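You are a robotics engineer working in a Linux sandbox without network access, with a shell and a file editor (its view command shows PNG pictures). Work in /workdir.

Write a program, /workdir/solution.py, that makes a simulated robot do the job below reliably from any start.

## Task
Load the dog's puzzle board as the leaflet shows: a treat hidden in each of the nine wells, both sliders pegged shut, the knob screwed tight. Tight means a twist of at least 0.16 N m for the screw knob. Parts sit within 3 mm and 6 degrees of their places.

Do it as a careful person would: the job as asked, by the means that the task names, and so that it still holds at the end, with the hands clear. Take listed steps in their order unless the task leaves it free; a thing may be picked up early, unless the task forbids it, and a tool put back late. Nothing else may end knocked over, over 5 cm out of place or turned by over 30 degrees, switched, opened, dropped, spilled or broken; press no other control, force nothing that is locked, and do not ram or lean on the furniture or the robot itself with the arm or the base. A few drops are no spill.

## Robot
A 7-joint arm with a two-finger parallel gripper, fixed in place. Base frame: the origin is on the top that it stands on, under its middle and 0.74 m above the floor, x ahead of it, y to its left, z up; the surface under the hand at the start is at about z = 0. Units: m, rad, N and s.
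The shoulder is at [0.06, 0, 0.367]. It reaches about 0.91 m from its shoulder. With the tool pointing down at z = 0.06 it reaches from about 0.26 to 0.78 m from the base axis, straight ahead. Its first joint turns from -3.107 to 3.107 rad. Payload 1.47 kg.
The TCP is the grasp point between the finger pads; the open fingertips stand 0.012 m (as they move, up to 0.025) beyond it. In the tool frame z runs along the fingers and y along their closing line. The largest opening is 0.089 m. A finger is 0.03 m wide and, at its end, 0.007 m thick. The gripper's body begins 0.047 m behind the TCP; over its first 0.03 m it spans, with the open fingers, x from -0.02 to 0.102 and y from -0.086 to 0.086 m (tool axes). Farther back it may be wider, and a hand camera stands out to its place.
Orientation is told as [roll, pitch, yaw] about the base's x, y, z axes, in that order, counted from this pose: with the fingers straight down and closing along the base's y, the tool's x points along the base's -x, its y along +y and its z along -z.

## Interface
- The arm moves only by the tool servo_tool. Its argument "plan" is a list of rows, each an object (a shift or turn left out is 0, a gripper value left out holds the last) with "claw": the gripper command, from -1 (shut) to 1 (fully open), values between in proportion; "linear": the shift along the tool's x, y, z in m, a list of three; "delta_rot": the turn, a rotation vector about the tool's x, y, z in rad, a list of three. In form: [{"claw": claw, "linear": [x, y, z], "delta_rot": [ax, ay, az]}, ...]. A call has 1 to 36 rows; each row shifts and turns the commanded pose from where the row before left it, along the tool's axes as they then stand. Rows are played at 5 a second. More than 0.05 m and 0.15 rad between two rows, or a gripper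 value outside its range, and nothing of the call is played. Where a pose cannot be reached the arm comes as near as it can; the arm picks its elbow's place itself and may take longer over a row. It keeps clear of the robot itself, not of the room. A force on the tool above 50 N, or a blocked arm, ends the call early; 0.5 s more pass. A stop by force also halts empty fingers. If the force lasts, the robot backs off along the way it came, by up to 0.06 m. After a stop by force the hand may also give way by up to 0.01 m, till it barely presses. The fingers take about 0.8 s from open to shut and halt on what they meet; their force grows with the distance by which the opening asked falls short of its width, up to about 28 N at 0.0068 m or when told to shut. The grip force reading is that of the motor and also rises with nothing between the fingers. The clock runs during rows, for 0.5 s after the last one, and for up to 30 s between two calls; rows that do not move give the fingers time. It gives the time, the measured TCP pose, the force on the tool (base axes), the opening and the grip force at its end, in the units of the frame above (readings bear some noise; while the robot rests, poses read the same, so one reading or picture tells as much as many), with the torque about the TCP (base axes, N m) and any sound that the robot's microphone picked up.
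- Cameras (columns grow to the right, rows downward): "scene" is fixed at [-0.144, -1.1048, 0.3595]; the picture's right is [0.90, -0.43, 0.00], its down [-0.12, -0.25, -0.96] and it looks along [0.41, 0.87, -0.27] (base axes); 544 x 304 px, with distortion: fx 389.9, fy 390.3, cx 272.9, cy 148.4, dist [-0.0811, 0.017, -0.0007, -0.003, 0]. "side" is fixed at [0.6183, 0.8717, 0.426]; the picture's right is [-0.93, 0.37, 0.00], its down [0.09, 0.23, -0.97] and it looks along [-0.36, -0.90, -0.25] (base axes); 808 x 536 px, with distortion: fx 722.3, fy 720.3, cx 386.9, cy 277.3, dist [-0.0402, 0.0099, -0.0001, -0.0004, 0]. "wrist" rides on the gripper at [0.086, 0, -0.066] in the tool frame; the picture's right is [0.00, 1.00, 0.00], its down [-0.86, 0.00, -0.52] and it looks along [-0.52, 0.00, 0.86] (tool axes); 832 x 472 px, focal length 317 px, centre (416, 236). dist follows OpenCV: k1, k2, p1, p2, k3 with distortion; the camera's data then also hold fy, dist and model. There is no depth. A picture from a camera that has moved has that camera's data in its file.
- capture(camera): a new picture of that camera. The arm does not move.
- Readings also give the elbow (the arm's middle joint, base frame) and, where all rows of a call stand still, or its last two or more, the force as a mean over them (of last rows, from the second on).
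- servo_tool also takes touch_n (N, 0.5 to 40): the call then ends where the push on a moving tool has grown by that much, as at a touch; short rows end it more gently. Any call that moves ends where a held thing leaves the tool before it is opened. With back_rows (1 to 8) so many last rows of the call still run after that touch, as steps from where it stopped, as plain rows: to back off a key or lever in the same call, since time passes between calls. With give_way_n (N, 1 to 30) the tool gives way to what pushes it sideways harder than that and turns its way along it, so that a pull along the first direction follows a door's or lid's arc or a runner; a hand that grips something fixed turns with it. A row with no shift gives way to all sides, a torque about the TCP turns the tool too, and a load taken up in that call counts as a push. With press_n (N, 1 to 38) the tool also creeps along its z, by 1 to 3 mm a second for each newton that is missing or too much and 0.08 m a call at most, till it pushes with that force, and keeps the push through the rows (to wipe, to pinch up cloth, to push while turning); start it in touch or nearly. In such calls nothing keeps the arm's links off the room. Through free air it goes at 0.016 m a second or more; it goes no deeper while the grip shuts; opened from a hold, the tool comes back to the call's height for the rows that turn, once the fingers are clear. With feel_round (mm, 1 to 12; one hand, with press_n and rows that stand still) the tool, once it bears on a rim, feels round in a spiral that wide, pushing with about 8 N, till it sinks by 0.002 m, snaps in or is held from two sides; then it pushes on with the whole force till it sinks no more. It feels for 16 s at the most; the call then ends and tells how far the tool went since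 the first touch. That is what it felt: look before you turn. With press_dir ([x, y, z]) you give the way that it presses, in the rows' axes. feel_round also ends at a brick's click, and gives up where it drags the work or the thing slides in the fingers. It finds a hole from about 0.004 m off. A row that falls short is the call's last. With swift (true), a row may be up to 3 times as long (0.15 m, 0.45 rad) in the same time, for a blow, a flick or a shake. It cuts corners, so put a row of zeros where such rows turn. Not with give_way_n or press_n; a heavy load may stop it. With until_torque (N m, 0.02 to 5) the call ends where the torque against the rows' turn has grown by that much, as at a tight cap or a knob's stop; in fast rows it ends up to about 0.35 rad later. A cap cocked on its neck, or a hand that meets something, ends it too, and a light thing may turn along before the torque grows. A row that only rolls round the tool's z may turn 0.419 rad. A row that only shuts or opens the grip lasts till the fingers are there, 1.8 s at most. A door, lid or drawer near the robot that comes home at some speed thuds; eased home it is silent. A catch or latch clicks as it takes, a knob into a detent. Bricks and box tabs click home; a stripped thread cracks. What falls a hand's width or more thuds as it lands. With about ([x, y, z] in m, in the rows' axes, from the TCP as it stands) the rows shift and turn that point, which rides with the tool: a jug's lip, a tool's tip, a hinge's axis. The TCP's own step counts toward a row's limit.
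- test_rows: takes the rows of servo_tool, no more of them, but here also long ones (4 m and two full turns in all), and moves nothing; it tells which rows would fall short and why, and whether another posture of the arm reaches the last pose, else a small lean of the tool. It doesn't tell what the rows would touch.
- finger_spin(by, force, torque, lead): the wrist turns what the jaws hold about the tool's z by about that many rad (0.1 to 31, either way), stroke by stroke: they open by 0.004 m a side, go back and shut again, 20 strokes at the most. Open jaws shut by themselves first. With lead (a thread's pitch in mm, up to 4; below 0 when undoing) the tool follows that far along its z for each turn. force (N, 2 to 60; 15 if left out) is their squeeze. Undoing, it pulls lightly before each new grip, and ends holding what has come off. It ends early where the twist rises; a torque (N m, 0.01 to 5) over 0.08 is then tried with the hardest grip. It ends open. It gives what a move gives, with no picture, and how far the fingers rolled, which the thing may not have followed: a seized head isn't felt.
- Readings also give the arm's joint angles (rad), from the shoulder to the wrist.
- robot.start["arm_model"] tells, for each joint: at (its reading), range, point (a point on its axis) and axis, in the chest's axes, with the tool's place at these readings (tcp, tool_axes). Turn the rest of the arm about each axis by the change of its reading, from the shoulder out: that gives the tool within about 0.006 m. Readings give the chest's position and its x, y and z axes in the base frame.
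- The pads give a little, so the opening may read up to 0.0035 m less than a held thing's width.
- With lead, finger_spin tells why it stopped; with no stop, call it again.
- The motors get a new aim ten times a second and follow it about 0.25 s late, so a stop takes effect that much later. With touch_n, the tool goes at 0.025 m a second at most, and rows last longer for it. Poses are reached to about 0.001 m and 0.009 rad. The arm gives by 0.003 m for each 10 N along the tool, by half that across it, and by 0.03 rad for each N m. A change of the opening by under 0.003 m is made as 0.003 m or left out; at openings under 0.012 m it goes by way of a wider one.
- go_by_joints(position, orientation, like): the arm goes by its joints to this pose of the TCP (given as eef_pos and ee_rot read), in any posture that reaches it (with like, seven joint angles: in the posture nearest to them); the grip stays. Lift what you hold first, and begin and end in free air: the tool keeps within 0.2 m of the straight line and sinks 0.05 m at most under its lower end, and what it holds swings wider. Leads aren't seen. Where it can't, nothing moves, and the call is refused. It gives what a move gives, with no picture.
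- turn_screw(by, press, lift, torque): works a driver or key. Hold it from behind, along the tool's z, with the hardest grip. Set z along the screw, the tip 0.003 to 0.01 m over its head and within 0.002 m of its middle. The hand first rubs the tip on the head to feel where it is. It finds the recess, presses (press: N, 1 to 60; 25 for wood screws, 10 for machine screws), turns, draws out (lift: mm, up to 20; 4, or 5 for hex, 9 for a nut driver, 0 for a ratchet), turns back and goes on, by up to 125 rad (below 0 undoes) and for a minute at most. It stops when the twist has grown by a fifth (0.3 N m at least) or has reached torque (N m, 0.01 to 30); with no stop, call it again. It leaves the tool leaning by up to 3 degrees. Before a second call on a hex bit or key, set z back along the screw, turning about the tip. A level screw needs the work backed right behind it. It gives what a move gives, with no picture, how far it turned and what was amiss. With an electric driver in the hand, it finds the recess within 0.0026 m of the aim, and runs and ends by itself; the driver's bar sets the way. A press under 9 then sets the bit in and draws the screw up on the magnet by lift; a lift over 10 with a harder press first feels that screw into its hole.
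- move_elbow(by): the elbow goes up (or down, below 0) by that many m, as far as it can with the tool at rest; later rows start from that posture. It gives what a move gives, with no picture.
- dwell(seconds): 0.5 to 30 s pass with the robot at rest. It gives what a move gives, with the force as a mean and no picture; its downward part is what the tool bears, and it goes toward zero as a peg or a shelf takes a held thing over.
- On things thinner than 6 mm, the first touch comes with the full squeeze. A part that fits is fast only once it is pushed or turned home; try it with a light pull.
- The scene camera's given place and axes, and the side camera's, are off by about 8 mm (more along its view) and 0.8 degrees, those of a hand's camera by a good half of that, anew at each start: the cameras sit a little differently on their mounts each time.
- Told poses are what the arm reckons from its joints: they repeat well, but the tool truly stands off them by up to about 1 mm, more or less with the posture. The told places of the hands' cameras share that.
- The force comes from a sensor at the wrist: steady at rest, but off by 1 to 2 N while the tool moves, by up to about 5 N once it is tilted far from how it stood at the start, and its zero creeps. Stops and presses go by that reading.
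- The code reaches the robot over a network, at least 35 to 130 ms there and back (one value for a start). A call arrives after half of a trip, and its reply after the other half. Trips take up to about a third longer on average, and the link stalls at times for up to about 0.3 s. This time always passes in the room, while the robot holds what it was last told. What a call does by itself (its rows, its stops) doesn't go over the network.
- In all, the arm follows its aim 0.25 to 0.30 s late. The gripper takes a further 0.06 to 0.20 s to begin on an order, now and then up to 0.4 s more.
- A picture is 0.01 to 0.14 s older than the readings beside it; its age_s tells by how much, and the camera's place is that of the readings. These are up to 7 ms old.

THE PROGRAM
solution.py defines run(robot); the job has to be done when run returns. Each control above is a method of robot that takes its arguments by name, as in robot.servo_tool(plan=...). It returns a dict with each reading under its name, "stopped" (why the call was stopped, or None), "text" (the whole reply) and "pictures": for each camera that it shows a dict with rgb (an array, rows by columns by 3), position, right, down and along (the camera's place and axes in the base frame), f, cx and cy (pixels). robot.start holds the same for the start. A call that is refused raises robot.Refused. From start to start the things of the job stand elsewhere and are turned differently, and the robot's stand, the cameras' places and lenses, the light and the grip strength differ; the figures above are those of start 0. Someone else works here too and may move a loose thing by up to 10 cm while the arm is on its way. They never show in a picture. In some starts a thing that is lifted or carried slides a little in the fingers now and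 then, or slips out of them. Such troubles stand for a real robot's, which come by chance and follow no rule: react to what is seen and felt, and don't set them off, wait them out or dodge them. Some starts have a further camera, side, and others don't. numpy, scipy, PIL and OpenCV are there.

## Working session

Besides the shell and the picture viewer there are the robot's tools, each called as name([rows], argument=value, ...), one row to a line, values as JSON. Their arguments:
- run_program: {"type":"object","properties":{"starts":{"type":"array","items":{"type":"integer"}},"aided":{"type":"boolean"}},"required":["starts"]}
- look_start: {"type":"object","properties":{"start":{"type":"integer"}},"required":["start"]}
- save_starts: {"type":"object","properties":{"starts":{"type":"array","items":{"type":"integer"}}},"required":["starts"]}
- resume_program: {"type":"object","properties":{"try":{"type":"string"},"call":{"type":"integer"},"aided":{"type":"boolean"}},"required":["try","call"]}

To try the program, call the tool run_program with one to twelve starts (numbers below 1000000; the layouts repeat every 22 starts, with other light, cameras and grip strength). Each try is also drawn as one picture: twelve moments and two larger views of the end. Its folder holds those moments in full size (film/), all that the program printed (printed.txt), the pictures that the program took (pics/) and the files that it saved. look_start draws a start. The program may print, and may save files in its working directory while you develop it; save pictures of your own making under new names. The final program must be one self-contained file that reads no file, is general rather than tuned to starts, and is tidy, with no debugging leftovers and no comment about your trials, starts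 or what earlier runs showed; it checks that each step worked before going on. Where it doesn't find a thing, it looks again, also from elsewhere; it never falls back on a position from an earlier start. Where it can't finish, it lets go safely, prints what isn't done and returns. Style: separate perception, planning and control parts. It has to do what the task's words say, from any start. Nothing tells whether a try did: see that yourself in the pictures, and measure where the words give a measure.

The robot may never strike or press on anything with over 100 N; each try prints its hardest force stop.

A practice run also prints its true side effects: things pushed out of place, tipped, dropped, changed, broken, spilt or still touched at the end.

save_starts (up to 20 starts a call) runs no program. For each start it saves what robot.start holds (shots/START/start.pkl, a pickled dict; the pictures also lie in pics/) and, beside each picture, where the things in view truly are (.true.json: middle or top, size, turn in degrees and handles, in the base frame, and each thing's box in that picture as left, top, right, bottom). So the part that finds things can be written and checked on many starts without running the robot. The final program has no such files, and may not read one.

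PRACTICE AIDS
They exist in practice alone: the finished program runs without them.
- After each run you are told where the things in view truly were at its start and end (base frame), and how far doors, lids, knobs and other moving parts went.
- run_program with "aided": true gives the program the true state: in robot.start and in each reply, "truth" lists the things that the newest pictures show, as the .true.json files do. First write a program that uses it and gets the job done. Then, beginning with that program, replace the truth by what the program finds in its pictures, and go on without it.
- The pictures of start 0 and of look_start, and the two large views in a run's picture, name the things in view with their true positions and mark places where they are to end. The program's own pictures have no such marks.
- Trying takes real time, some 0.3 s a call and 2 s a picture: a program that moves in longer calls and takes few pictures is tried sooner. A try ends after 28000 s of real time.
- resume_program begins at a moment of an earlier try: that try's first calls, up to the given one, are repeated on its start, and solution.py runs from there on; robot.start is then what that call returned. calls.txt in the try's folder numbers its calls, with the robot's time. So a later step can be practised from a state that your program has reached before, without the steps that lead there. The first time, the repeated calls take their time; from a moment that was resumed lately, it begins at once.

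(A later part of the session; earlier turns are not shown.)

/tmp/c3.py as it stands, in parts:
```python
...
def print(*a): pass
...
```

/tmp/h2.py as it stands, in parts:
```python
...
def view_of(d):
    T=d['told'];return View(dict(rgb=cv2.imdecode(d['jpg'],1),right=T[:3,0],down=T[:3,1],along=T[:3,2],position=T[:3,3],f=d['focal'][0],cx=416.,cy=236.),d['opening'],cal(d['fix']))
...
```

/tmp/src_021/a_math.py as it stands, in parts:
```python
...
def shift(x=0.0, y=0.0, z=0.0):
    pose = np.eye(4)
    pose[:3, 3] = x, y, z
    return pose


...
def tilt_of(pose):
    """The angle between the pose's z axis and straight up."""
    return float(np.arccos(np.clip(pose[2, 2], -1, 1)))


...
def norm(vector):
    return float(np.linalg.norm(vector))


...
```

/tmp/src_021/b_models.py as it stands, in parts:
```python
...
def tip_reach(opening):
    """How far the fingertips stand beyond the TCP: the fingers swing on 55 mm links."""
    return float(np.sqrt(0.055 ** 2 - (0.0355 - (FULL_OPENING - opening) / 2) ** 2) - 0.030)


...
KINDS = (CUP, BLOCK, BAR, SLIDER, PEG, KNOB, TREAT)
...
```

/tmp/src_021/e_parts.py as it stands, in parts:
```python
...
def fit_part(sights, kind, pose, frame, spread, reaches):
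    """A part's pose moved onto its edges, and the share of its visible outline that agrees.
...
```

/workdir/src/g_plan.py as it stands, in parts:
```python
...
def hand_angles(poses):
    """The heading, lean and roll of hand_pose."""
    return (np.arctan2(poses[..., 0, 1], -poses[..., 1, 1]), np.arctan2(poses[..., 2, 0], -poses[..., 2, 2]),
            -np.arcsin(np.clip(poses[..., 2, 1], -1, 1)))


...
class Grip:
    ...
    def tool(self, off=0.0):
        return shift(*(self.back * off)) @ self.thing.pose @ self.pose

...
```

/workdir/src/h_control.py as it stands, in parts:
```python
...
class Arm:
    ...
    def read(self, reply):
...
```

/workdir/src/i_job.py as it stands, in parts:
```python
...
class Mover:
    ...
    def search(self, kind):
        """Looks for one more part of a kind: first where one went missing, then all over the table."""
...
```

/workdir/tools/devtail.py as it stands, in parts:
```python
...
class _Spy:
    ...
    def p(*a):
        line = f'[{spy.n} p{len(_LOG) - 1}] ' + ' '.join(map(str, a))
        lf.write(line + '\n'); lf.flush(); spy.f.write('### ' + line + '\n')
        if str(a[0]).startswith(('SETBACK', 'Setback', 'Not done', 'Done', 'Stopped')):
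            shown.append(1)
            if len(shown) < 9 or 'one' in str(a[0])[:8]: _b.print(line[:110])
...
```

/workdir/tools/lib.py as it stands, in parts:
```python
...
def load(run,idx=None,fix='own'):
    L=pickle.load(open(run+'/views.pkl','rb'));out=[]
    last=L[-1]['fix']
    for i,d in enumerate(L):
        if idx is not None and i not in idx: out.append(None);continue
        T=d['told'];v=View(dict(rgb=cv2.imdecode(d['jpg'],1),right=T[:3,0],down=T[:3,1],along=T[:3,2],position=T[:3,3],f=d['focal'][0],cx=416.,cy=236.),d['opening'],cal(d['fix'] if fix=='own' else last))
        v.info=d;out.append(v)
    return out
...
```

```bash
cd /workdir && awk '/fill \(.block., -0.045/{f=1} f{print; n++} n>110{exit}' runs/021_start130/log.txt | cut -c1-170; cat /tmp/h1.py /tmp/h2.py
```

```text
[658 p54] fill ('block', -0.045)
[666 p55]   take [ 0.262 -0.257  0.   ] off 0.6 0 swivel/lean 0.89 -0.3 [-0.473, 0.281, -0.311, 2.557, -0.237, 0.55, -0.557]
[669 p55]   gripped 0.0608 19.6 [0.11  0.509 0.026]
[677 p56]    held block 0.93 [ 1.266 -0.228  0.406] [ 0.011 -0.082  0.23 ]
[677 p56]   aim [ 0.242  0.07  -0.   ] -93.0 swivel -0.82 [0.661, -0.147, -0.009, 3.081, 0.424, 0.475, 0.304]
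[681 p56]   down [-1.648 -0.639 -2.405] False [-3.9  1.3  8.7]
[684 p57]    seat block [0.21 1.   0.64 7.02] [2.02  0.467]
[687 p58]    seat block [ 0.58  1.    0.76 -1.16] [-0.366 -0.334]
[687 p58] fill ('block', 0.045)
[692 p59]   take [ 0.282 -0.15   0.   ] off 0.5 0 swivel/lean 0.61 -0.45 [-0.337, 0.248, -0.108, 2.59, -0.269, 0.724, -0.246]
[695 p59]   gripped 0.0608 20.0 [ 0.531  0.154 -0.209]
[701 p60]    held block 0.92 [-0.079  0.055 -0.271] [ 0.     0.053 -0.125]
[701 p60]   aim [0.242 0.07  0.   ] -92.94 swivel -0.28 [0.148, -0.133, -0.016, 3.075, 0.129, 0.648, 0.061]
[705 p60]   down [-0.028  0.116  0.153] True [-2.   0.7 -0.7]
[708 p61]    seat block [ 0.99  1.    0.99 -0.14] [-0.39   0.243]
[708 p61] fill ('cup', -0.064)
[713 p62]   take [ 0.351 -0.36  -0.   ] off 0.3 0 swivel/lean -0.05 -0.16 [-0.782, 0.475, -0.113, 2.101, 0.086, 0.726, -0.01]
[716 p62]   gripped 0.0157 19.5 [-0.318 -0.036 -0.407]
[723 p63]    held cup 0.86 [-0.007 -0.282  0.233] [0.019 0.002 0.042]
[723 p63]   aim [ 0.242  0.069 -0.   ] -92.98 swivel -0.01 [0.22, 0.014, 0.258, 2.775, 0.002, 0.503, 0.003]
[726 p63]   down [-0.561  0.277 -0.163] True [-1.1  0.8  0. ]
[729 p64]    seat cup [0.87 1.   0.95 0.63] [-0.261  0.28 ]
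[730 p64] fill ('cup', 0.0)
[735 p65]   take [ 0.345 -0.187 -0.   ] off 0.3 0 swivel/lean -0.01 -0.15 [-0.421, 0.18, -0.154, 2.576, 0.058, 0.538, -0.03]
[738 p65]   gripped 0.0157 20.3 [ 0.679 -0.302 -0.686]
[744 p66]    held cup 0.87 [ 0.122 -0.228  0.185] [ 0.044 -0.006  0.243]
[744 p66]   aim [ 0.242  0.07  -0.   ] -93.0 swivel -0.05 [0.201, -0.066, 0.061, 2.871, 0.019, 0.485, 0.035]
[746 p66]   down [0.48  0.001 0.195] False [-1.2  1.2 -0.4]
[749 p67]    seat cup [ 0.89  1.    0.96 -0.42] [0.009 0.491]
[749 p67] fill ('cup', 0.064)
[754 p68]   take [ 0.355 -0.259 -0.   ] off 0.0 0 swivel/lean 0.0 -0.15 [-0.609, 0.3, -0.11, 2.386, 0.056, 0.607, -0.044]
[757 p68]   gripped 0.0157 19.9 [ 0.352 -0.159 -0.118]
[763 p69]    held cup 0.54 [ 1.855 -0.187  0.448] [ 0.027 -0.046  0.331]
[763 p69]   aim [ 0.242  0.07  -0.   ] -93.0 swivel -0.06 [0.061, -0.103, -0.059, 2.908, 0.009, 0.485, 0.047]
[767 p69]   down [ 1.186  0.278 12.935] True [-0.7  0.9  0.8]
[768 p69]   down [ 0.786  0.178 12.235] True [-1.1  1.1 -0.4]
[771 p69]   down [ 1.069 -0.458 11.637] True [-0.6  0.1  0. ]
[772 p69]   down [ 2.169 -0.758 11.037] True [0.2 0.3 0.2]
[775 p69]   down [ 0.204  0.814 12.334] True [-0.3  1.1  0.4]
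[776 p69]   down [ 1.504  1.114 12.034] True [ 0.6  1.  -0.1]
[779 p69]   down [ 0.615 -0.398 12.037] True [-0.3  0.6  0. ]
[780 p69]   down [ 0.615 -0.598 11.737] True [-0.4  0.8  0.7]
[784 p69]   down [ 0.958  0.654 11.734] True [0.4 2.2 0.2]
[785 p69]   down [ 1.458  0.554 11.534] True [0.2 2.4 0.2]
[788 p69]   down [ 0.833 -0.262 11.535] True [-0.3  1.1  0.7]
[789 p69]   down [ 0.933 -0.262 11.635] True [-0.1  0.8  0.3]
[793 p69]   down [ 1.24   0.418 11.436] True [1.  0.8 0.2]
[794 p69]   down [ 1.14   0.118 10.536] True [0.4 0.9 0.3]
[799 p69]   down [ 1.052  0.106 10.939] True [ 0.1  0.8 -0.1]
[800 p69]   down [ 0.552 -0.094 11.139] True [0.5 1.  0.2]
[805 p69]   down [-0.229  0.281 12.239] True [-0.9  0.6  0. ]
[806 p69]   down [ 0.271  0.081 12.139] True [-0.7  0.7  0.4]
[810 p69]   down [-0.241 -0.557 11.337] True [-0.4  1.1  0.3]
[811 p69]   down [ 0.059 -0.657 11.237] True [-0.8  1.   0.3]
[815 p69]   down [-0.417  0.163 11.534] True [-0.1  1.3  0.1]
[816 p69]   down [ 0.083  0.363 11.334] True [-0.2  1.3  0.1]
[819 p69]   down [ 1.421  0.35  11.132] True [0.1 1.2 0.1]
[820 p69]   down [ 1.021  0.85  10.632] True [-0.3  1.2  0.4]
[824 p69]   down [ 0.401 -0.025 11.332] True [-0.7  1.2 -0.2]
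[825 p69]   down [ 0.001  0.575 10.832] True [-0.2  1.5  0. ]
[830 p69]   down [ 0.914  0.313 10.034] True [-0.8  1.6  0.1]
[831 p69]   down [0.314 0.813 9.634] True [-0.7  1.4  0.4]
[836 p69]   down [0.589 0.093 9.237] True [-0.7  0.5  0.2]
[837 p69]   down [1.189 0.293 9.037] True [ 0.6  1.2 -0.1]
[839 p69] Setback: the cup didn't go in.
[839 p69] fill ('cup', 0.064)
[842 p70]    slid? 0.12 0.78
[842 p70]    held cup 0.78 [-12.454  -0.176   1.017] [10.675 10.735 -0.905]
[842 p70]   aim [ 0.242  0.07  -0.   ] -93.01 swivel -0.07 [0.058, -0.115, -0.058, 2.918, 0.01, 0.485, 0.051]
[846 p71]    held cup 0.79 [-0.079  0.049  0.025] [-0.008  0.001  0.044]
[846 p71]   aim [ 0.244  0.069 -0.001] -93.08 swivel 2.05 [0.091, -0.154, -0.126, 2.981, 0.197, 0.382, -2.276]
[850 p71]   down [-0.313 -0.045  8.716] True [-1.2  0.7  0.5]
[851 p71]   down [ 0.387 -0.345  0.116] False [-2.5 -0.2  5. ]
[854 p72]    seat cup [1.   1.   0.97 0.52] [-0.335 -0.072]
[854 p72] inspect
[859 p73]    seat slider [ 0.81  0.74  0.98 -0.2 ] [0.001 0.549]
[859 p73]    seat slider [1.   0.73 0.99 0.28] [-0.017  0.442]
[859 p73]    seat peg [1.   1.   1.   0.17] [0.121 0.016]
[859 p73]    seat peg [ 0.92  0.68  1.   -0.14] [-0.286  0.702]
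[859 p73]    seat bar [ 0.    0.84  0.43 -0.  ] [0. 0.]
[859 p73]    seat knob [1.   1.   0.78 1.56] [-0.01  -0.388]
[859 p73]    seat block [ 0.51  1.    0.78 -0.77] [ 0.367 -4.725]
[859 p73]    seat block [0.83 1.   0.86 0.1 ] [-0.308 -0.014]
[859 p73]    seat cup [0.99 1.   0.96 0.11] [ 0.164 -0.066]
[859 p73]    seat cup [0.97 1.   0.98 0.35] [-0.207  0.344]
[859 p73]    seat cup [0.95 1.   0.95 1.27] [-0.498  0.674]
[862 p74]    seat bar [ 0.    0.81  0.33 -0.  ] [0. 0.]
[862 p74]    seat block [ 0.42  1.    0.97 -0.76] [ 2.162 -2.948]
[863 p75]    seat block [ 0.43  1.    0.97 -0.78] [ 2.153 -2.971]
[866 p76]    seat block [ 0.54  1.    0.76 -1.26] [-0.43  -0.564]
[867 p77]    seat bar [ 0.    0.77  0.44 -0.  ] [0. 0.]
[870 p78]    seat bar [0.   0.83 0.42 0.  ] [0. 0.]
[873 p79]    seat bar [ 0.    0.79  0.34 -0.  ] [0. 0.]
[876 p80]    seat bar [ 0.    0.79  0.29 -0.  ] [0. 0.]
[882 p81]    seat bar [0.   0.88 0.52 0.  ] [0. 0.]
[885 p81] Not done: bar.
exec(open('/workdir/tools/lib.py').read())
np.set_printoptions(precision=1)
out=[]
for r in sorted(glob.glob('/workdir/runs/021_*')):
    L=pickle.load(open(r+'/views.pkl','rb'))
    for i,d in enumerate(L):
        st=d['state']
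        if not st or not st['load'] or d['fix'] is None: continue
        out.append(dict(run=r[-3:],i=i,told=d['told'],jpg=d['jpg'],focal=d['focal'],opening=d['opening'],fix=d['fix'],load=st['load'],truth=d['truth'],call=d['call']))
    del L
pickle.dump(out,open('/tmp/held.pkl','wb')); print(len(out))
exec(open('/workdir/tools/lib.py').read())
np.set_printoptions(precision=1)
H=pickle.load(open('/tmp/held.pkl','rb'))
def view_of(d):
    T=d['told'];return View(dict(rgb=cv2.imdecode(d['jpg'],1),right=T[:3,0],down=T[:3,1],along=T[:3,2],position=T[:3,3],f=d['focal'][0],cx=416.,cy=236.),d['opening'],cal(d['fix']))
if __name__=='__main__':
  rows=[]
  for d in H:
    view=view_of(d); kind,held=KINDS[d['load'][0]],d['load'][1]
    frame = view.tool @ shift(z=tip_reach(view.opening) - 0.006)
    pose, sights = view.tool @ held, [(view, view.fingers)]
    firm, a = fit_part(sights, kind, pose, frame, (0.001, 0.0006, 0.0004, 0.002, 0.004, 0.03), (6, 3, 2))
    slid, b = fit_part(sights, kind, pose, frame, (0.002, 0.0006, 0.005, 0.005, 0.1, 0.1), (20, 12, 6, 3, 2))
    R=view.tool[:3,:3].T
    rows.append((kind.name,b-a,'%s p%d %s firm %.2f %s | slid %.2f %s %s'%(d['run'],d['i'],kind.name,a,R@(firm-pose)[:3,3]*1e3,b,R@(slid-pose)[:3,3]*1e3,np.degrees(rotvec(inverse(view.tool)@slid@inverse(pose)@view.tool)))))
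  for k in KINDS:
    rs=sorted((r for r in rows if r[0]==k.name),key=lambda r:-r[1])
    print(k.name,len(rs)); [print('  ',r[2]) for r in rs[:12 if k is PEG else 7]]
```

```bash
cd /workdir && cat tools/lib.py | head -80; python3 - <<'E'
import pickle
H=pickle.load(open('/tmp/held.pkl','rb'))
print(len(H)); 
for t in H[40]['truth'][:40]: print(t)
E
```

```text
import glob,pickle,json,sys,time
for f in sorted(glob.glob('/workdir/src/*.py')): exec(compile(open(f).read(),f,'exec'))
np.set_printoptions(suppress=True,linewidth=200)
def save(name,im): cv2.imwrite(name,np.ascontiguousarray(im[:,:,::-1]))
def tile(ims,cols):
    ims=list(ims)
    while len(ims)%cols: ims.append(ims[0]*0)
    return np.vstack([np.hstack(ims[i:i+cols]) for i in range(0,len(ims),cols)])
def zoom(view,box,k,pts=(),cols=((0,255,0),(255,0,255),(0,0,255))):
    x0,y0=int(box[0]),int(box[1]);x1,y1=x0+int(round(box[2]-box[0])),y0+int(round(box[3]-box[1]))
    pad=cv2.copyMakeBorder(view.rgb,300,300,300,300,cv2.BORDER_CONSTANT)
    im=cv2.resize(pad[y0+300:y1+300,x0+300:x1+300],None,fx=k,fy=k,interpolation=cv2.INTER_CUBIC)
    for P,c in zip(pts,cols):
        for u in P: cv2.circle(im,tuple(int(round(a)) for a in np.clip((u-(x0,y0)+.5)*k-.5,-9999,9999)),1,c,-1)
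    return im
def load(run,idx=None,fix='own'):
    L=pickle.load(open(run+'/views.pkl','rb'));out=[]
    last=L[-1]['fix']
    for i,d in enumerate(L):
        if idx is not None and i not in idx: out.append(None);continue
        T=d['told'];v=View(dict(rgb=cv2.imdecode(d['jpg'],1),right=T[:3,0],down=T[:3,1],along=T[:3,2],position=T[:3,3],f=d['focal'][0],cx=416.,cy=236.),d['opening'],cal(d['fix'] if fix=='own' else last))
        v.info=d;out.append(v)
    return out
def cal(f): return None if f is None else Calibration(*f) if isinstance(f,tuple) else Calibration(f,np.ones(3))
def scene_of(d):
    s=Scene();s.board,s.leaflet,s.table=d['board'],d['leaflet'],d['table']
    s.wall=None if d['wall'] is None else Prism(d['wall'],3.0,0.5,0.0,2.0)
    s.filled=[SEATS[i] for i in d['filled']];s.loose=[Thing(KINDS[k],p,None,*m) for k,p,*m in d['loose']]
    s.overviews=[View(dict(rgb=r,right=T[:3,0],down=T[:3,1],along=T[:3,2],position=T[:3,3],f=f[0],cx=416.,cy=236.),o,cal(d['fix'])) for r,T,f,o in d['over']]
    return s
263
{'name': 'puzzle board', 'centre': [0.31, 0.066, 0.031], 'size': [0.32, 0.21, 0.062], 'yaw': -89.0, 'tilt': 0, 'foot_top_z': [0.0, 0.062]}
{'name': 'liver treat', 'centre': [0.335, 0.196, 0.016], 'size': [0.016, 0.016, 0.016], 'yaw': -147.0, 'tilt': 0, 'foot_top_z': [0.008, 0.024]}
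{'name': 'liver treat', 'centre': [0.242, 0.11, 0.018], 'size': [0.016, 0.016, 0.016], 'yaw': -149.0, 'tilt': 0, 'foot_top_z': [0.01, 0.026]}
{'name': 'liver treat', 'centre': [0.305, 0.102, 0.026], 'size': [0.016, 0.016, 0.016], 'yaw': -164.0, 'tilt': 0, 'foot_top_z': [0.018, 0.034]}
{'name': 'liver treat', 'centre': [0.341, -0.06, 0.016], 'size': [0.016, 0.016, 0.016], 'yaw': 166.0, 'tilt': 0, 'foot_top_z': [0.008, 0.024]}
{'name': 'liver treat', 'centre': [0.376, 0.068, 0.029], 'size': [0.016, 0.016, 0.016], 'yaw': -163.0, 'tilt': 0, 'foot_top_z': [0.021, 0.037]}
{'name': 'liver treat', 'centre': [0.375, 0.132, 0.029], 'size': [0.016, 0.016, 0.016], 'yaw': -164.0, 'tilt': 0, 'foot_top_z': [0.021, 0.037]}
{'name': 'liver treat', 'centre': [0.244, 0.02, 0.018], 'size': [0.016, 0.016, 0.016], 'yaw': -178.0, 'tilt': 0, 'foot_top_z': [0.01, 0.026]}
{'name': 'liver treat', 'centre': [0.307, 0.031, 0.026], 'size': [0.016, 0.016, 0.016], 'yaw': -179.0, 'tilt': 0, 'foot_top_z': [0.018, 0.034]}
{'name': 'liver treat', 'centre': [0.378, 0.004, 0.029], 'size': [0.016, 0.016, 0.016], 'yaw': 151.0, 'tilt': 0, 'foot_top_z': [0.021, 0.037]}
{'name': 'cover cup', 'centre': [0.392, -0.166, 0.024], 'size': [0.044, 0.044, 0.048], 'yaw': -6.0, 'tilt': 0, 'foot_top_z': [0.0, 0.048]}
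{'name': 'cover cup', 'centre': [0.376, 0.068, 0.078], 'size': [0.044, 0.044, 0.048], 'yaw': 47.0, 'tilt': 0, 'foot_top_z': [0.053, 0.102]}
{'name': 'cover cup', 'centre': [0.375, 0.132, 0.05], 'size': [0.044, 0.044, 0.048], 'yaw': 34.0, 'tilt': 0, 'foot_top_z': [0.026, 0.074]}
{'name': 'bone block', 'centre': [0.242, 0.11, 0.042], 'size': [0.061, 0.035, 0.026], 'yaw': -89.0, 'tilt': 0, 'foot_top_z': [0.029, 0.055]}
{'name': 'bone block', 'centre': [0.243, 0.02, 0.042], 'size': [0.061, 0.035, 0.026], 'yaw': -89.0, 'tilt': 0, 'foot_top_z': [0.029, 0.055]}
{'name': 'slider lid', 'centre': [0.343, -0.059, 0.043], 'size': [0.041, 0.041, 0.031], 'yaw': -90.0, 'tilt': 0, 'foot_top_z': [0.027, 0.058]}
```

```bash
cd /workdir && cat src/c_view.py
```

```text
# =============================================================================
# Perception: pictures
# =============================================================================

@dataclass
class Calibration:
    """How the hand's camera truly sits, from its told pose, and the gains that undo its colour cast."""
    mount: np.ndarray
    gains: np.ndarray


class View:
    """A picture of the hand's camera, with the poses of the camera and the tool."""

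    def __init__(self, picture, opening, calibration=None):
        self.rgb = np.ascontiguousarray(picture["rgb"])
        self.told = np.eye(4)
        axes = np.c_[picture["right"], picture["down"], picture["along"]]
        self.told[:3, :3] = Rotation.from_matrix(axes).as_matrix()
        self.told[:3, 3] = picture["position"]
        self.focal = np.array([picture["f"], picture.get("fy", picture["f"])], float)
        self.centre = np.array([picture["cx"], picture["cy"]], float) - 0.5
        self.shape = self.rgb.shape[:2]
        self.opening = opening
        self.tool = self.told @ inverse(CAMERA_MOUNT)
        self.correct(calibration)

    def correct(self, calibration):
        """Takes the camera's calibration into account, if that is known."""
        self.calibrated = calibration is not None
        self.pose = self.told @ calibration.mount if self.calibrated else self.told
        balanced = self.rgb * calibration.gains if self.calibrated else self.rgb
        self.smooth = cv2.GaussianBlur(balanced.astype(np.float32), (0, 0), 0.7)
        self.hue, self.sat, self.val = cv2.split(cv2.cvtColor(self.smooth, cv2.COLOR_RGB2HSV))
        self.fingers = self.silhouette([apply(self.tool, hull) for hull in finger_hulls(self.opening)],
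                                       3 if self.calibrated else 14)
        self.masks = {}

    @property
    def eye(self):
        return self.pose[:3, 3]

    def project(self, points, pose=None):
        """Pixels of points; those behind the camera land far outside the picture."""
        pose = self.pose if pose is None else pose
        local = (points - pose[:3, 3]) @ pose[:3, :3]
        flat = local[..., :2] / np.maximum(local[..., 2:], 2e-3)
        return flat * self.focal + self.centre

    def on_plane(self, pixels, z):
        """Where the rays through pixels of the hand's camera meet a level plane."""
        flat = (np.asarray(pixels, float) - self.centre) / self.focal
        rays = np.concatenate([flat, np.ones_like(flat[..., :1])], -1) @ self.pose[:3, :3].T
        return self.eye + rays * ((z - self.eye[2]) / np.minimum(rays[..., 2:], -0.02))

    def inside(self, pixels, margin=1):
        return ((pixels >= margin) & (pixels <= np.array(self.shape[::-1]) - 1 - margin)).all(-1)

    def lookup(self, image, pixels):
        index = np.clip(np.rint(pixels), 0, np.array(self.shape[::-1]) - 1).astype(int)
        return image[index[..., 1], index[..., 0]]

    def silhouette(self, hulls, grow=0):
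        """The pixels that these convex bodies cover."""
        mask = np.zeros(self.shape, np.uint8)
        for corners in hulls:
            corners = self.front_part(corners)
            if len(corners):
                fill_hull(mask, self.project(corners))
        return grown(mask, grow)

    def front_part(self, corners):
        """The corners of what is left of a convex body once it is cut off just before the lens."""
        depths = (corners - self.eye) @ self.pose[:3, 2] - 0.02
        front = depths > 0
        shares = depths[front, None] / (depths[front, None] - depths[~front])
        cuts = corners[front, None] + (corners[~front] - corners[front, None]) * shares[..., None]
        return np.vstack([corners[front], cuts.reshape(-1, 3)])

    def stencil(self, hulls):
        """A silhouette cut to its own box, with the pixel of that box's first corner."""
        pixels = [np.clip(self.project(corners), -300, 1200) for corners in hulls]
        low, high = np.floor(np.vstack(pixels).min(0)).astype(int), np.ceil(np.vstack(pixels).max(0)).astype(int)
        mask = np.zeros((high - low + 1)[::-1], np.uint8)
        for corners in pixels:
            fill_hull(mask, corners - low)
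        return mask, low

    def tinted(self, hues, saturations, least_value=35):
        hue = wrap(self.hue - 100, 360) + 100
        return ((hue > hues[0]) & (hue < hues[1]) & (self.sat > saturations[0]) & (self.sat <= saturations[1])
                & (self.val > least_value))

    def outline(self, hulls, step=2.5):
        """Points on the outline of a union of convex bodies, with their outward normals in the picture."""
        polygons, found = [], []
        for corners in hulls:
            pixels = self.project(corners)
            order = cv2.convexHull(pixels.astype(np.float32), returnPoints=False)[:, 0]
            polygons.append((corners[order], pixels[order]))
        for corners, pixels in polygons:
            sides = np.roll(pixels, -1, 0) - pixels
            lengths = np.linalg.norm(sides, axis=1) + 1e-9
            ends = np.cumsum(lengths)
            along = np.arange(step / 2, ends[-1], max(step, ends[-1] / 400))
            side = np.searchsorted(ends, along)
            share = 1 - (ends[side] - along) / lengths[side]
            points = corners[side] + (np.roll(corners, -1, 0) - corners)[side] * share[:, None]
            normals = np.c_[sides[:, 1], -sides[:, 0]][side] / lengths[side, None]
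            keep = np.ones(len(points), bool)
            for _, other in polygons:
                if other is not pixels:
                    keep &= polygon_distance(self.project(points), other) > 2
            found.append((points[keep], normals[keep]))
        return np.vstack([f[0] for f in found]), np.vstack([f[1] for f in found])

    def profiles(self, image, pixels, normals, offsets):
        at = pixels[:, None] + normals[:, None] * offsets[None, :, None]
        return map_coordinates(image, [at[..., 1], at[..., 0]], order=1, mode="nearest")


def fill_hull(mask, pixels):
    corners = np.rint(np.clip(pixels, -2e4, 2e4) * 16).astype(np.int32)
    cv2.fillConvexPoly(mask, cv2.convexHull(corners), 1, shift=4)


def grown(mask, by):
    """A mask widened by so many pixels, or narrowed where that is below zero."""
    change = cv2.dilate if by >= 0 else cv2.erode
    return change(mask.astype(np.uint8), np.ones((2 * abs(by) + 1,) * 2, np.uint8)) > 0


def crop(image, low, size):
    """The box of an image that begins at the pixel low, with zeros beyond the image's border."""
    move = np.array([[1.0, 0.0, -low[0]], [0.0, 1.0, -low[1]]])
    return cv2.warpAffine(image, move, (int(size[0]), int(size[1])), flags=cv2.INTER_NEAREST)


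def polygon_distance(pixels, polygon):
    """About how far pixels lie outside a convex polygon (below zero: inside)."""
    sides = np.roll(polygon, -1, 0) - polygon
    normals = np.c_[sides[:, 1], -sides[:, 0]] / (np.linalg.norm(sides, axis=1)[:, None] + 1e-9)
    return (pixels @ normals.T - (polygon * normals).sum(1)).max(1)


def peak(strength, offsets, allowed=None):
    """For each row, the offset of its highest local maximum and the strength there."""
    left, mid, right = strength[:, :-2], strength[:, 1:-1], strength[:, 2:]
    height = np.where((mid >= left) & (mid > right), mid, 0)
    if allowed is not None:
        height = height * allowed[:, 1:-1]
    rows, best = np.arange(len(mid)), height.argmax(1)
    a, b, c = left[rows, best], mid[rows, best], right[rows, best]
    fraction = np.clip(0.5 * (a - c) / np.minimum(a - 2 * b + c, -1e-6), -0.5, 0.5)
    return offsets[best + 1] + fraction * (offsets[1] - offsets[0]), height[rows, best]


@dataclass
class Edges:
    """Model points, the edges found for them in a view, and how many were looked for."""
    view: View
    points: np.ndarray
    pixels: np.ndarray
    normals: np.ndarray
    sought: int

    def residuals(self, pose, camera=None):
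        return ((self.view.project(apply(pose, self.points), camera) - self.pixels) * self.normals).sum(1)

    def support(self, pose, within=1.0):
        return int((np.abs(self.residuals(pose)) < within).sum())
```

```bash
cd /workdir && cat > /tmp/h3.py <<'E'
exec(open('/tmp/h2.py').read().split("if __name__")[0])
NAMES={'treat':'treat','cup':'cup','block':'block','slider':'slider','peg':'peg','bar':'bar','knob':'knob'}
rows=[]
for d in H:
    view=view_of(d); kind,held=KINDS[d['load'][0]],d['load'][1]
    pose=view.tool@held; mid=shift(z=kind.height/2)
    c=[t for t in d['truth'] if kind.name in t['name'] and 'board' not in t['name']]
    if not c: continue
    t=min(c,key=lambda t:norm(t['centre']-(pose@mid)[:3,3]))
    R=view.tool[:3,:3].T
    true=R@(np.array(t['centre'])-(pose@mid)[:3,3])*1e3
    if norm(true)>25: continue
    frame = view.tool @ shift(z=tip_reach(view.opening) - 0.006)
    sights=[(view,view.fingers)]
    fits=[fit_part(sights, kind, pose, frame, (0.001, 0.0006, 0.0004, 0.002, 0.004, 0.03), (6, 3, 2)),
          fit_part(sights, kind, pose, frame, (0.002, 0.0006, 0.005, 0.005, 0.1, 0.1), (20, 12, 6, 3, 2)),
          fit_part(sights, kind, pose, frame, (0.004, 0.0006, 0.004, 0.002, 0.004, 0.03), (20, 12, 6, 3, 2)),
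          fit_part(sights, kind, pose, frame, (0.004, 0.0006, 0.004, 0.002, 0.04, 0.03), (20, 12, 6, 3, 2))]
    rows.append(dict(name=f"{d['run']} p{d['i']} {kind.name}",true=true,tilt=t['tilt'],ptilt=np.degrees(tilt_of(pose)),lean=hand_angles(view.tool)[1],fits=[(a,R@((p@mid)[:3,3]-(pose@mid)[:3,3])*1e3-true,np.degrees(tilt_of(p))) for p,a in fits]))
pickle.dump(rows,open('/tmp/h3.pkl','wb'))
for r in sorted(rows,key=lambda r:-norm(r['true']))[:32]:
    print(r['name'],'true',r['true'],'tilt',r['tilt'],round(r['ptilt']),'lean %.2f'%r['lean'],' | '.join('%.2f %s %d'%f for f in r['fits']))
for k in KINDS:
    rs=[r for r in rows if r['name'].endswith(k.name) and norm(r['true'])<2.2]
    print(k.name,len(rs),'true',np.mean([r['true'] for r in rs],0),[ (np.mean([r['fits'][j][1] for r in rs],0),np.std([r['fits'][j][1] for r in rs],0)) for j in range(4)])
E
python3 /tmp/h3.py 2>&1 | sed 's/array//g'
```

```text
numpy/_core/fromnumeric.py:3860: RuntimeWarning: Mean of empty slice.
  return _methods._mean(a, axis=axis, dtype=dtype,
numpy/_core/_methods.py:144: RuntimeWarning: invalid value encountered in scalar divide
  ret = ret.dtype.type(ret / rcount)
numpy/_core/_methods.py:222: RuntimeWarning: Degrees of freedom <= 0 for slice
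  ret = _var(a, axis=axis, dtype=dtype, out=out, ddof=ddof,
numpy/_core/_methods.py:180: RuntimeWarning: invalid value encountered in divide
  arrmean = um.true_divide(arrmean, div, out=arrmean,
numpy/_core/_methods.py:214: RuntimeWarning: invalid value encountered in scalar divide
  ret = ret.dtype.type(ret / rcount)
130 p70 cup true [-5.   1.1 -0.3] tilt 17 0 lean -0.15 0.12 [ 4.3 -1.1  0.2] 0 | 0.78 [-1.1 -1.3  1.2] 14 | 0.54 [-3.3 -1.3 -0.7] 0 | 0.57 [-2.9 -1.3 -0.3] 3
124 p64 cup true [ 3.8 -0.2 -0.7] tilt 17 0 lean 0.00 0.30 [-1.5 -0.2  0.7] 0 | 0.97 [0.8 0.1 0.7] 13 | 0.61 [ 2.8 -0.   1.3] 0 | 0.69 [2.3 0.  1.1] 3
130 p69 cup true [1.4 0.9 3.4] tilt 1 0 lean -0.15 0.54 [ 0.4 -1.1 -3. ] 0 | 0.95 [-1.2 -1.1  1.9] 2 | 0.90 [-1.7 -1.1  2.2] 0 | 0.93 [-1.3 -1.1  2. ] 1
130 p56 block true [1.9 0.4 1.9] tilt 2 0 lean -0.30 0.93 [-0.7 -0.6 -1.5] 0 | 0.91 [-1.  -0.6 -1. ] 0 | 0.93 [-0.8 -0.6 -1.3] 0 | 0.92 [-0.9 -0.6 -1.1] 0
130 p10 treat true [-0.2  0.3  2.5] tilt 1 0 lean -0.16 0.71 [ 1.6 -0.3 -2.1] 0 | 0.74 [ 0.  -0.3 -0.3] 0 | 0.74 [ 0.1 -0.3 -0.4] 0 | 0.74 [ 0.1 -0.3 -0.5] 0
118 p23 treat true [1.9 0.2 1.2] tilt 0 0 lean -0.30 0.77 [-0.6 -0.  -0.7] 0 | 0.88 [-2.4 -0.2  0.9] 2 | 0.88 [-3.  -0.3  1.6] 0 | 0.88 [-3.  -0.3  1.6] 0
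118 p13 treat true [ 1.9  0.4 -1. ] tilt 0 0 lean -0.30 1.00 [-1.9 -0.4  1.1] 0 | 0.96 [-2.4 -0.4  1.6] 1 | 0.96 [-2.7 -0.4  2. ] 0 | 0.96 [-2.7 -0.4  1.9] 0
117 p14 treat true [-0.  -0.5  2. ] tilt 0 0 lean 0.00 0.40 [ 1.1  0.5 -1.6] 0 | 0.92 [-1.1  0.5  1.1] 2 | 0.92 [-1.5  0.5  1.5] 0 | 0.92 [-1.5  0.5  1.5] 0
131 p58 block true [ 1.5 -1.3 -0.4] tilt 0 0 lean -0.15 0.78 [-1.5  1.2  0.6] 0 | 0.83 [-0.6  1.5 -0.3] 2 | 0.77 [-1.7  1.1  0.8] 0 | 0.85 [-0.7  1.5 -0.3] 1
131 p34 treat true [ 1.9 -0.2 -0.8] tilt 0 0 lean -0.52 0.00 [-1.9  0.2  0.8] 0 | 0.00 [-1.9  0.2  0.8] 0 | 0.00 [-1.9  0.2  0.8] 0 | 0.00 [-1.9  0.2  0.8] 0
118 p30 treat true [ 1.7  0.5 -0.8] tilt 0 0 lean -0.30 0.67 [-1.8 -0.5  0.9] 0 | 0.67 [-2.3 -0.5  1.2] 1 | 0.65 [-2.9 -0.5  1.8] 0 | 0.65 [-2.8 -0.5  1.8] 0
118 p26 treat true [ 1.6 -0.1 -1. ] tilt 0 0 lean -0.29 0.83 [-1.7  0.1  1. ] 0 | 0.83 [-1.9  0.1  1.2] 1 | 0.83 [-1.9  0.1  1.2] 0 | 0.83 [-1.8  0.1  1.2] 0
123 p65 cup true [-1.5  0.4  1.1] tilt 0 0 lean -0.15 0.85 [ 1.4 -0.1 -0.8] 0 | 0.88 [ 1.2 -0.1  0.3] 1 | 0.87 [ 1.  -0.1  0.2] 0 | 0.87 [ 1.1 -0.1  0.2] 0
130 p60 block true [ 1.2  0.2 -1.4] tilt 0 0 lean -0.45 0.92 [-1.3 -0.1  1.1] 0 | 0.99 [-0.5 -0.4  0.1] 1 | 0.99 [-1.  -0.3  0.8] 0 | 0.99 [-0.5 -0.4  0.1] 1
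118 p16 treat true [0.8 0.4 1.6] tilt 1 0 lean -0.15 0.72 [-0.1 -0.1 -1.2] 0 | 0.83 [-2.8 -0.4  1.5] 1 | 0.80 [-2.8 -0.4  1.5] 0 | 0.80 [-2.8 -0.4  1.5] 0
118 p67 block true [ 1.7 -0.5  0.3] tilt 0 0 lean -0.15 0.85 [-1.4  0.5 -0.6] 0 | 0.86 [-0.7  0.5 -1.5] 1 | 0.86 [-1.1  0.5 -1. ] 0 | 0.86 [-0.7  0.5 -1.5] 1
112 p15 treat true [0.6 1.7 0. ] tilt 0 0 lean -0.30 0.81 [-0.4 -1.7 -0. ] 0 | 0.71 [-0.5 -1.7  0.1] 0 | 0.48 [-2.6 -1.8  1.9] 0 | 0.81 [-4.3 -1.6  3.5] 0
118 p33 treat true [ 1.4  0.6 -0.8] tilt 0 0 lean -0.30 0.83 [-1.5 -0.6  1. ] 0 | 0.88 [-2.1 -0.6  1.6] 2 | 0.88 [-2.8 -0.4  2.3] 0 | 0.88 [-2.8 -0.4  2.3] 0
120 p60 block true [ 1.3  0.8 -0.7] tilt 0 0 lean -0.30 0.87 [-0.6 -0.9  0.3] 0 | 0.86 [-0.  -0.9 -0.6] 0 | 0.87 [-0.3 -0.9 -0.2] 0 | 0.87 [-0.  -0.9 -0.6] 0
112 p76 cup true [-0.5  1.4 -0.8] tilt 0 0 lean -0.01 0.87 [ 0.5 -1.2  0.9] 0 | 0.98 [ 0.3 -1.2  2. ] 2 | 0.93 [-0.3 -1.2  2.7] 0 | 0.97 [ 0.2 -1.2  2.2] 1
120 p16 treat true [-1.4  0.6  0.5] tilt 0 0 lean -0.15 0.39 [ 1.2 -0.6 -0.5] 0 | 0.41 [ 0.8 -0.6 -0.1] 0 | 0.41 [ 0.1 -0.6  0.5] 0 | 0.41 [ 0.1 -0.6  0.5] 0
131 p31 treat true [ 1.  -1.1  0.7] tilt 0 0 lean -0.30 0.54 [-1.   1.1 -0.6] 0 | 0.65 [-1.5  1.1 -0.2] 2 | 0.62 [-2.5  1.1  0.7] 0 | 0.00 [-1.   1.1 -0.7] 0
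131 p67 cup true [ 0.2 -1.6 -0.3] tilt 0 0 lean 0.00 0.84 [0.  1.9 0.6] 0 | 0.88 [-0.4  1.9  2. ] 1 | 0.87 [-0.8  1.9  2.3] 0 | 0.88 [-0.5  1.9  2.2] 1
110 p32 treat true [ 1.4 -0.8 -0.3] tilt 0 0 lean -0.30 1.00 [-0.5  0.7  0.5] 0 | 1.00 [-0.8  0.8  0.9] 0 | 1.00 [-0.8  0.7  0.9] 0 | 1.00 [-0.8  0.7  0.9] 0
110 p22 treat true [ 0.7 -1.3 -0.7] tilt 0 0 lean -0.30 0.92 [-0.6  1.3  0.8] 0 | 0.83 [-1.   1.3  1.2] 0 | 0.83 [-1.1  1.3  1.4] 0 | 0.83 [-1.1  1.3  1.4] 0
118 p20 treat true [ 1.5 -0.  -0.2] tilt 1 0 lean -0.30 0.83 [-1.8  0.   0.4] 0 | 0.83 [-2.2  0.   0.7] 1 | 0.83 [-2.7  0.   1.3] 0 | 0.83 [-2.6  0.   1.2] 0
130 p16 treat true [ 1.   1.  -0.6] tilt 0 0 lean -0.14 0.50 [-0.8 -1.   0.7] 0 | 0.50 [-1.4 -1.   1.3] 0 | 0.54 [-1.7 -1.1  1.6] 0 | 0.54 [-1.7 -1.1  1.6] 0
131 p61 block true [ 1.3 -0.7 -0.4] tilt 0 0 lean -0.15 0.87 [-1.6  0.5  0.3] 0 | 0.96 [-0.6  0.9 -0.7] 2 | 0.88 [-1.6  0.6  0.3] 0 | 0.96 [-0.7  0.9 -0.7] 2
112 p35 treat true [-0.6  1.   1. ] tilt 0 0 lean -0.30 0.95 [ 0.7 -0.8 -0.8] 0 | 0.95 [-0.4 -0.8  0.4] 1 | 0.95 [-0.8 -0.9  0.9] 0 | 0.95 [-0.8 -0.9  0.9] 0
112 p38 treat true [0.9 1.1 0.4] tilt 0 0 lean -0.30 0.95 [-0.3 -1.1 -0.1] 0 | 1.00 [-1.4 -1.   1.1] 0 | 1.00 [-1.4 -1.   1.1] 0 | 1.00 [-1.4 -1.   1.1] 0
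117 p116 cup true [ 0.7 -0.8  1. ] tilt 0 0 lean 0.00 0.76 [ 0.1  0.8 -0.6] 0 | 0.88 [-0.9  0.6  2.2] 1 | 0.88 [-1.4  0.6  2.9] 0 | 0.89 [-1.   0.6  2.4] 0
110 p47 peg true [ 0.5 -1.1  0.7] tilt 0 0 lean 0.00 0.80 [-0.2  0.8 -0.3] 0 | 0.82 [-1.1  0.9  0.6] 0 | 0.84 [-1.6  0.9  1.1] 0 | 0.84 [-1.6  0.9  1.1] 0
cup 36 true [-0.2 -0.1 -0.1] [(([0.2, 0.2, 0.2]), ([0.6, 0.7, 0.5])), (([-0. ,  0.1,  1.4]), ([0.6, 0.7, 0.6])), (([-0.4,  0.1,  1.7]), ([0.8, 0.7, 1. ])), (([-0.1,  0.1,  1.5]), ([0.7, 0.7, 0.7]))]
block 23 true [ 0.4 -0.1 -0.2] [(([-0.4,  0. ,  0.1]), ([0.6, 0.5, 0.4])), (([ 0.3,  0.1, -0.8]), ([0.6, 0.6, 0.4])), (([-0.2,  0. , -0.1]), ([0.6, 0.5, 0.5])), (([ 0.2,  0.1, -0.7]), ([0.6, 0.6, 0.4]))]
bar 0 true nan [(np.float64(nan), np.float64(nan)), (np.float64(nan), np.float64(nan)), (np.float64(nan), np.float64(nan)), (np.float64(nan), np.float64(nan))]
slider 13 true [ 0.1 -0.1  0. ] [(([-0.4,  0.1,  0.2]), ([0.7, 0.4, 0.3])), (([-1.1,  0.2,  1. ]), ([1.1, 0.4, 0.7])), (([-1.3,  0.1,  1.1]), ([1.2, 0.4, 0.7])), (([-1.2,  0.2,  1.1]), ([1.2, 0.4, 0.7]))]
peg 1 true [ 0.5 -1.1  0.7] [(([-0.2,  0.8, -0.3]), ([0., 0., 0.])), (([-1.1,  0.9,  0.6]), ([0., 0., 0.])), (([-1.6,  0.9,  1.1]), ([0., 0., 0.])), (([-1.6,  0.9,  1.1]), ([0., 0., 0.]))]
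knob 0 true nan [(np.float64(nan), np.float64(nan)), (np.float64(nan), np.float64(nan)), (np.float64(nan), np.float64(nan)), (np.float64(nan), np.float64(nan))]
treat 106 true [ 0.1  0.  -0. ] [(([-0. , -0. ,  0.2]), ([0.7, 0.6, 0.5])), (([-0.6, -0. ,  0.8]), ([1. , 0.6, 0.8])), (([-0.9, -0. ,  1. ]), ([1.3, 0.6, 1.1])), (([-0.9, -0. ,  1. ]), ([1.3, 0.6, 1.1]))]
```

```bash
cd /workdir && cat > /tmp/d1.py <<'E'
import re,glob,sys
for r in sorted(glob.glob('/workdir/runs/%s_*'%sys.argv[1])):
    cur=None;out=[]
    for l in open(r+'/log.txt'):
        m=re.search(r"\] fill \('(\w+)",l)
        if m: cur=[m.group(1),[]]; out.append(cur)
        m=re.search(r"down \[\s*(\S+)\s+(\S+)\s+(\S+)\s*\] (\w+)",l)
        if m and cur: cur[1].append('%.1f%s'%(float(m.group(3)),'' if m.group(4)=='True' else 'f'))
    print(r[-3:],' | '.join(k[:3]+' '+','.join(v[:9])+('…%d'%len(v) if len(v)>9 else '') for k,v in out if v and k!='treat'))
E
python3 /tmp/d1.py 021; python3 /tmp/d1.py 020
```

```text
110 sli -0.0 | sli 9.1,8.5,0.2f | peg 0.2 | peg 0.2f | bar 0.2 | kno -0.0f | kno 0.4 | blo 0.3 | blo 0.4 | cup 0.3f | cup 0.5 | cup 0.6
111 sli -0.3f | sli 0.4f | peg -0.2f | peg 0.0f | peg 0.1f | bar -0.1f | kno -0.1 | blo 0.7 | blo 0.0 | cup -0.0f | cup 0.0f | cup 0.0f
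112 sli -0.0f | sli -0.2f | peg -0.2f | peg 14.0,-0.8f | bar 0.0f | kno -0.0f | kno 0.5 | blo -0.0f | blo 0.3f | cup -0.2 | cup 0.1f | cup -0.3f
114 sli -0.0 | sli -0.0f | peg 0.0f | peg -0.1f | bar 0.2 | kno 0.4 | blo 0.2 | blo -0.1 | cup -0.1f | cup 0.4f | cup -0.4f
117 sli 0.0 | sli 0.5f | peg 3.2,3.2,3.2,3.2,3.2,2.9,2.9,2.9,3.0…36 | peg 16.3,16.2,16.3,16.1,15.7,15.3,15.7,15.7,15.5…30 | peg 0.0f | peg 15.4,15.3,15.3,15.1,15.5,15.4,14.8,14.2,15.0…30 | peg 13.6,13.3,13.4,13.0,13.0,12.8,12.8,13.3,13.4…57 | peg -0.0f | peg 0.5f | peg 0.0f | peg 18.9,18.8,18.8,18.5,18.6,18.6,18.5,18.4,18.2…30 | peg 1.2f | bar -0.0f | bar 0.4f | kno 0.0f | kno 4.6,4.3,1.5 | blo 0.5f | blo 0.6 | cup 0.4 | cup 1.3 | cup 0.3f
118 sli -0.2 | sli 8.7,0.1f | peg -0.1 | peg -0.2f | bar 0.0 | kno 0.2 | blo 0.4 | blo 0.6 | cup 0.7f | cup -0.0f | cup 0.0f
120 sli 0.5 | sli 9.0,-0.4f | peg -0.2 | peg -0.2 | bar -0.0 | kno 0.2 | blo 0.1 | blo -0.1 | cup -0.2f | cup 0.0f | cup 0.0
123 sli 9.2,0.2f | sli 0.2f | peg -0.7 | peg 0.4 | bar 13.3,0.8f | kno 0.5 | blo 0.2 | blo 0.2 | cup 0.5f | cup -0.2 | cup -0.2f
124 sli -0.2 | sli 0.3 | peg -0.0f | peg 0.0f | bar 0.1 | kno 0.0f | kno 0.4 | blo 0.6f | blo 0.7f | cup 0.2 | cup -0.4f | cup 0.1f
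129 sli 0.1f | sli -0.1f | peg -0.2f | peg 0.0f | bar -0.0f | kno 0.3 | blo 0.1 | blo 0.3 | cup 0.6 | cup 0.2 | cup 0.3f
130 sli -0.1f | sli -0.3 | peg 14.3,0.2f | peg -0.2f | bar -0.1f | kno 3.1,2.3,-0.2 | blo -2.4f | blo 0.2 | cup -0.2 | cup 0.2f | cup 12.9,12.2,11.6,11.0,12.3,12.0,12.0,11.7,11.7…30 | cup 8.7,0.1f
131 sli -0.0f | sli -0.0f | peg -0.2f | peg 15.2,15.0,15.1,15.5,-0.1 | bar -0.7 | kno 0.0 | blo 0.8 | blo 0.3 | cup -0.4f | cup 0.5f | cup 0.0f
110 sli 0.1 | sli 0.3f | peg 0.2 | peg -0.0f | peg 0.1f | bar -0.2f | kno -0.0f | kno 1.0 | blo 0.5 | blo 3.1,3.2,3.0,3.0,3.0,10.2,7.7,3.8,3.3…11 | cup -0.1f | cup 0.4f | cup 0.6f
111 sli -0.0f | sli 0.1 | peg 0.2f | peg 15.1,-0.2f
113 sli -0.3 | sli -0.1f | peg 0.1f | peg 14.1,0.1f | bar 12.2,0.1f | kno -0.0f | kno 0.7 | blo 0.4 | blo -0.6f | cup 0.5 | cup 0.1f | cup 0.2f
115 sli -0.0f | sli -0.2f | peg 15.2,14.9,15.2,0.2f | peg 0.1f | bar -0.2 | kno 0.7 | blo 0.2 | blo 0.0f | blo 0.2 | cup -0.1f | cup 0.1f | cup 0.4f
117 sli -0.4f | sli -0.1f | peg 0.3f | peg 16.2,1.7f,1.7f,1.6f | bar 0.0f
118 
119 sli -0.1f | sli -0.1f | peg -0.8f | peg -0.3f | bar 0.3f | kno 0.8 | blo 0.5f | blo -0.0f | cup 0.4 | cup 0.2 | cup -0.4f
122 sli -0.0f | sli 0.2 | peg 14.0,-0.5f | peg 14.2,-0.7f | bar -0.0f | kno 0.5 | blo 0.5f | blo 0.4 | cup -0.1f | cup -0.4f | cup 0.3f
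124 sli -0.4f | sli -0.2f | peg 0.1f | peg -0.3f | bar 0.2f | kno 0.0f | kno -0.0f | kno 0.0f | kno -0.0f | kno -0.0f | kno -0.0f | kno -0.0f | kno -0.0f | kno -0.0f | kno -0.0f | kno -0.0f | kno -0.0f | kno -0.0f | kno -0.0f | kno -0.0f | kno -0.0f
126 sli -0.6 | sli -0.5f | peg 13.9,-1.0 | peg 14.0,13.9,-0.9f | bar -0.1 | kno 3.0,2.8,3.7,3.0,3.3,3.2,-0.5 | blo 0.3 | blo 6.1,6.1,-0.1 | cup 8.6,0.1f | cup -0.8f | cup 8.6,-0.6f
127 sli -0.2 | sli 8.8,-0.5f | peg 0.4 | peg -0.2f | bar -0.2 | kno 0.7 | blo 0.1 | blo 0.0f | blo 0.0 | cup -0.7f | cup -0.7f | cup -0.2f
128 sli -0.5 | sli -0.1f | peg -0.3f | peg -0.1f | bar -0.1f | kno 0.5 | blo 0.6 | blo 0.8 | cup 0.4f | cup 0.2 | cup 0.1
```

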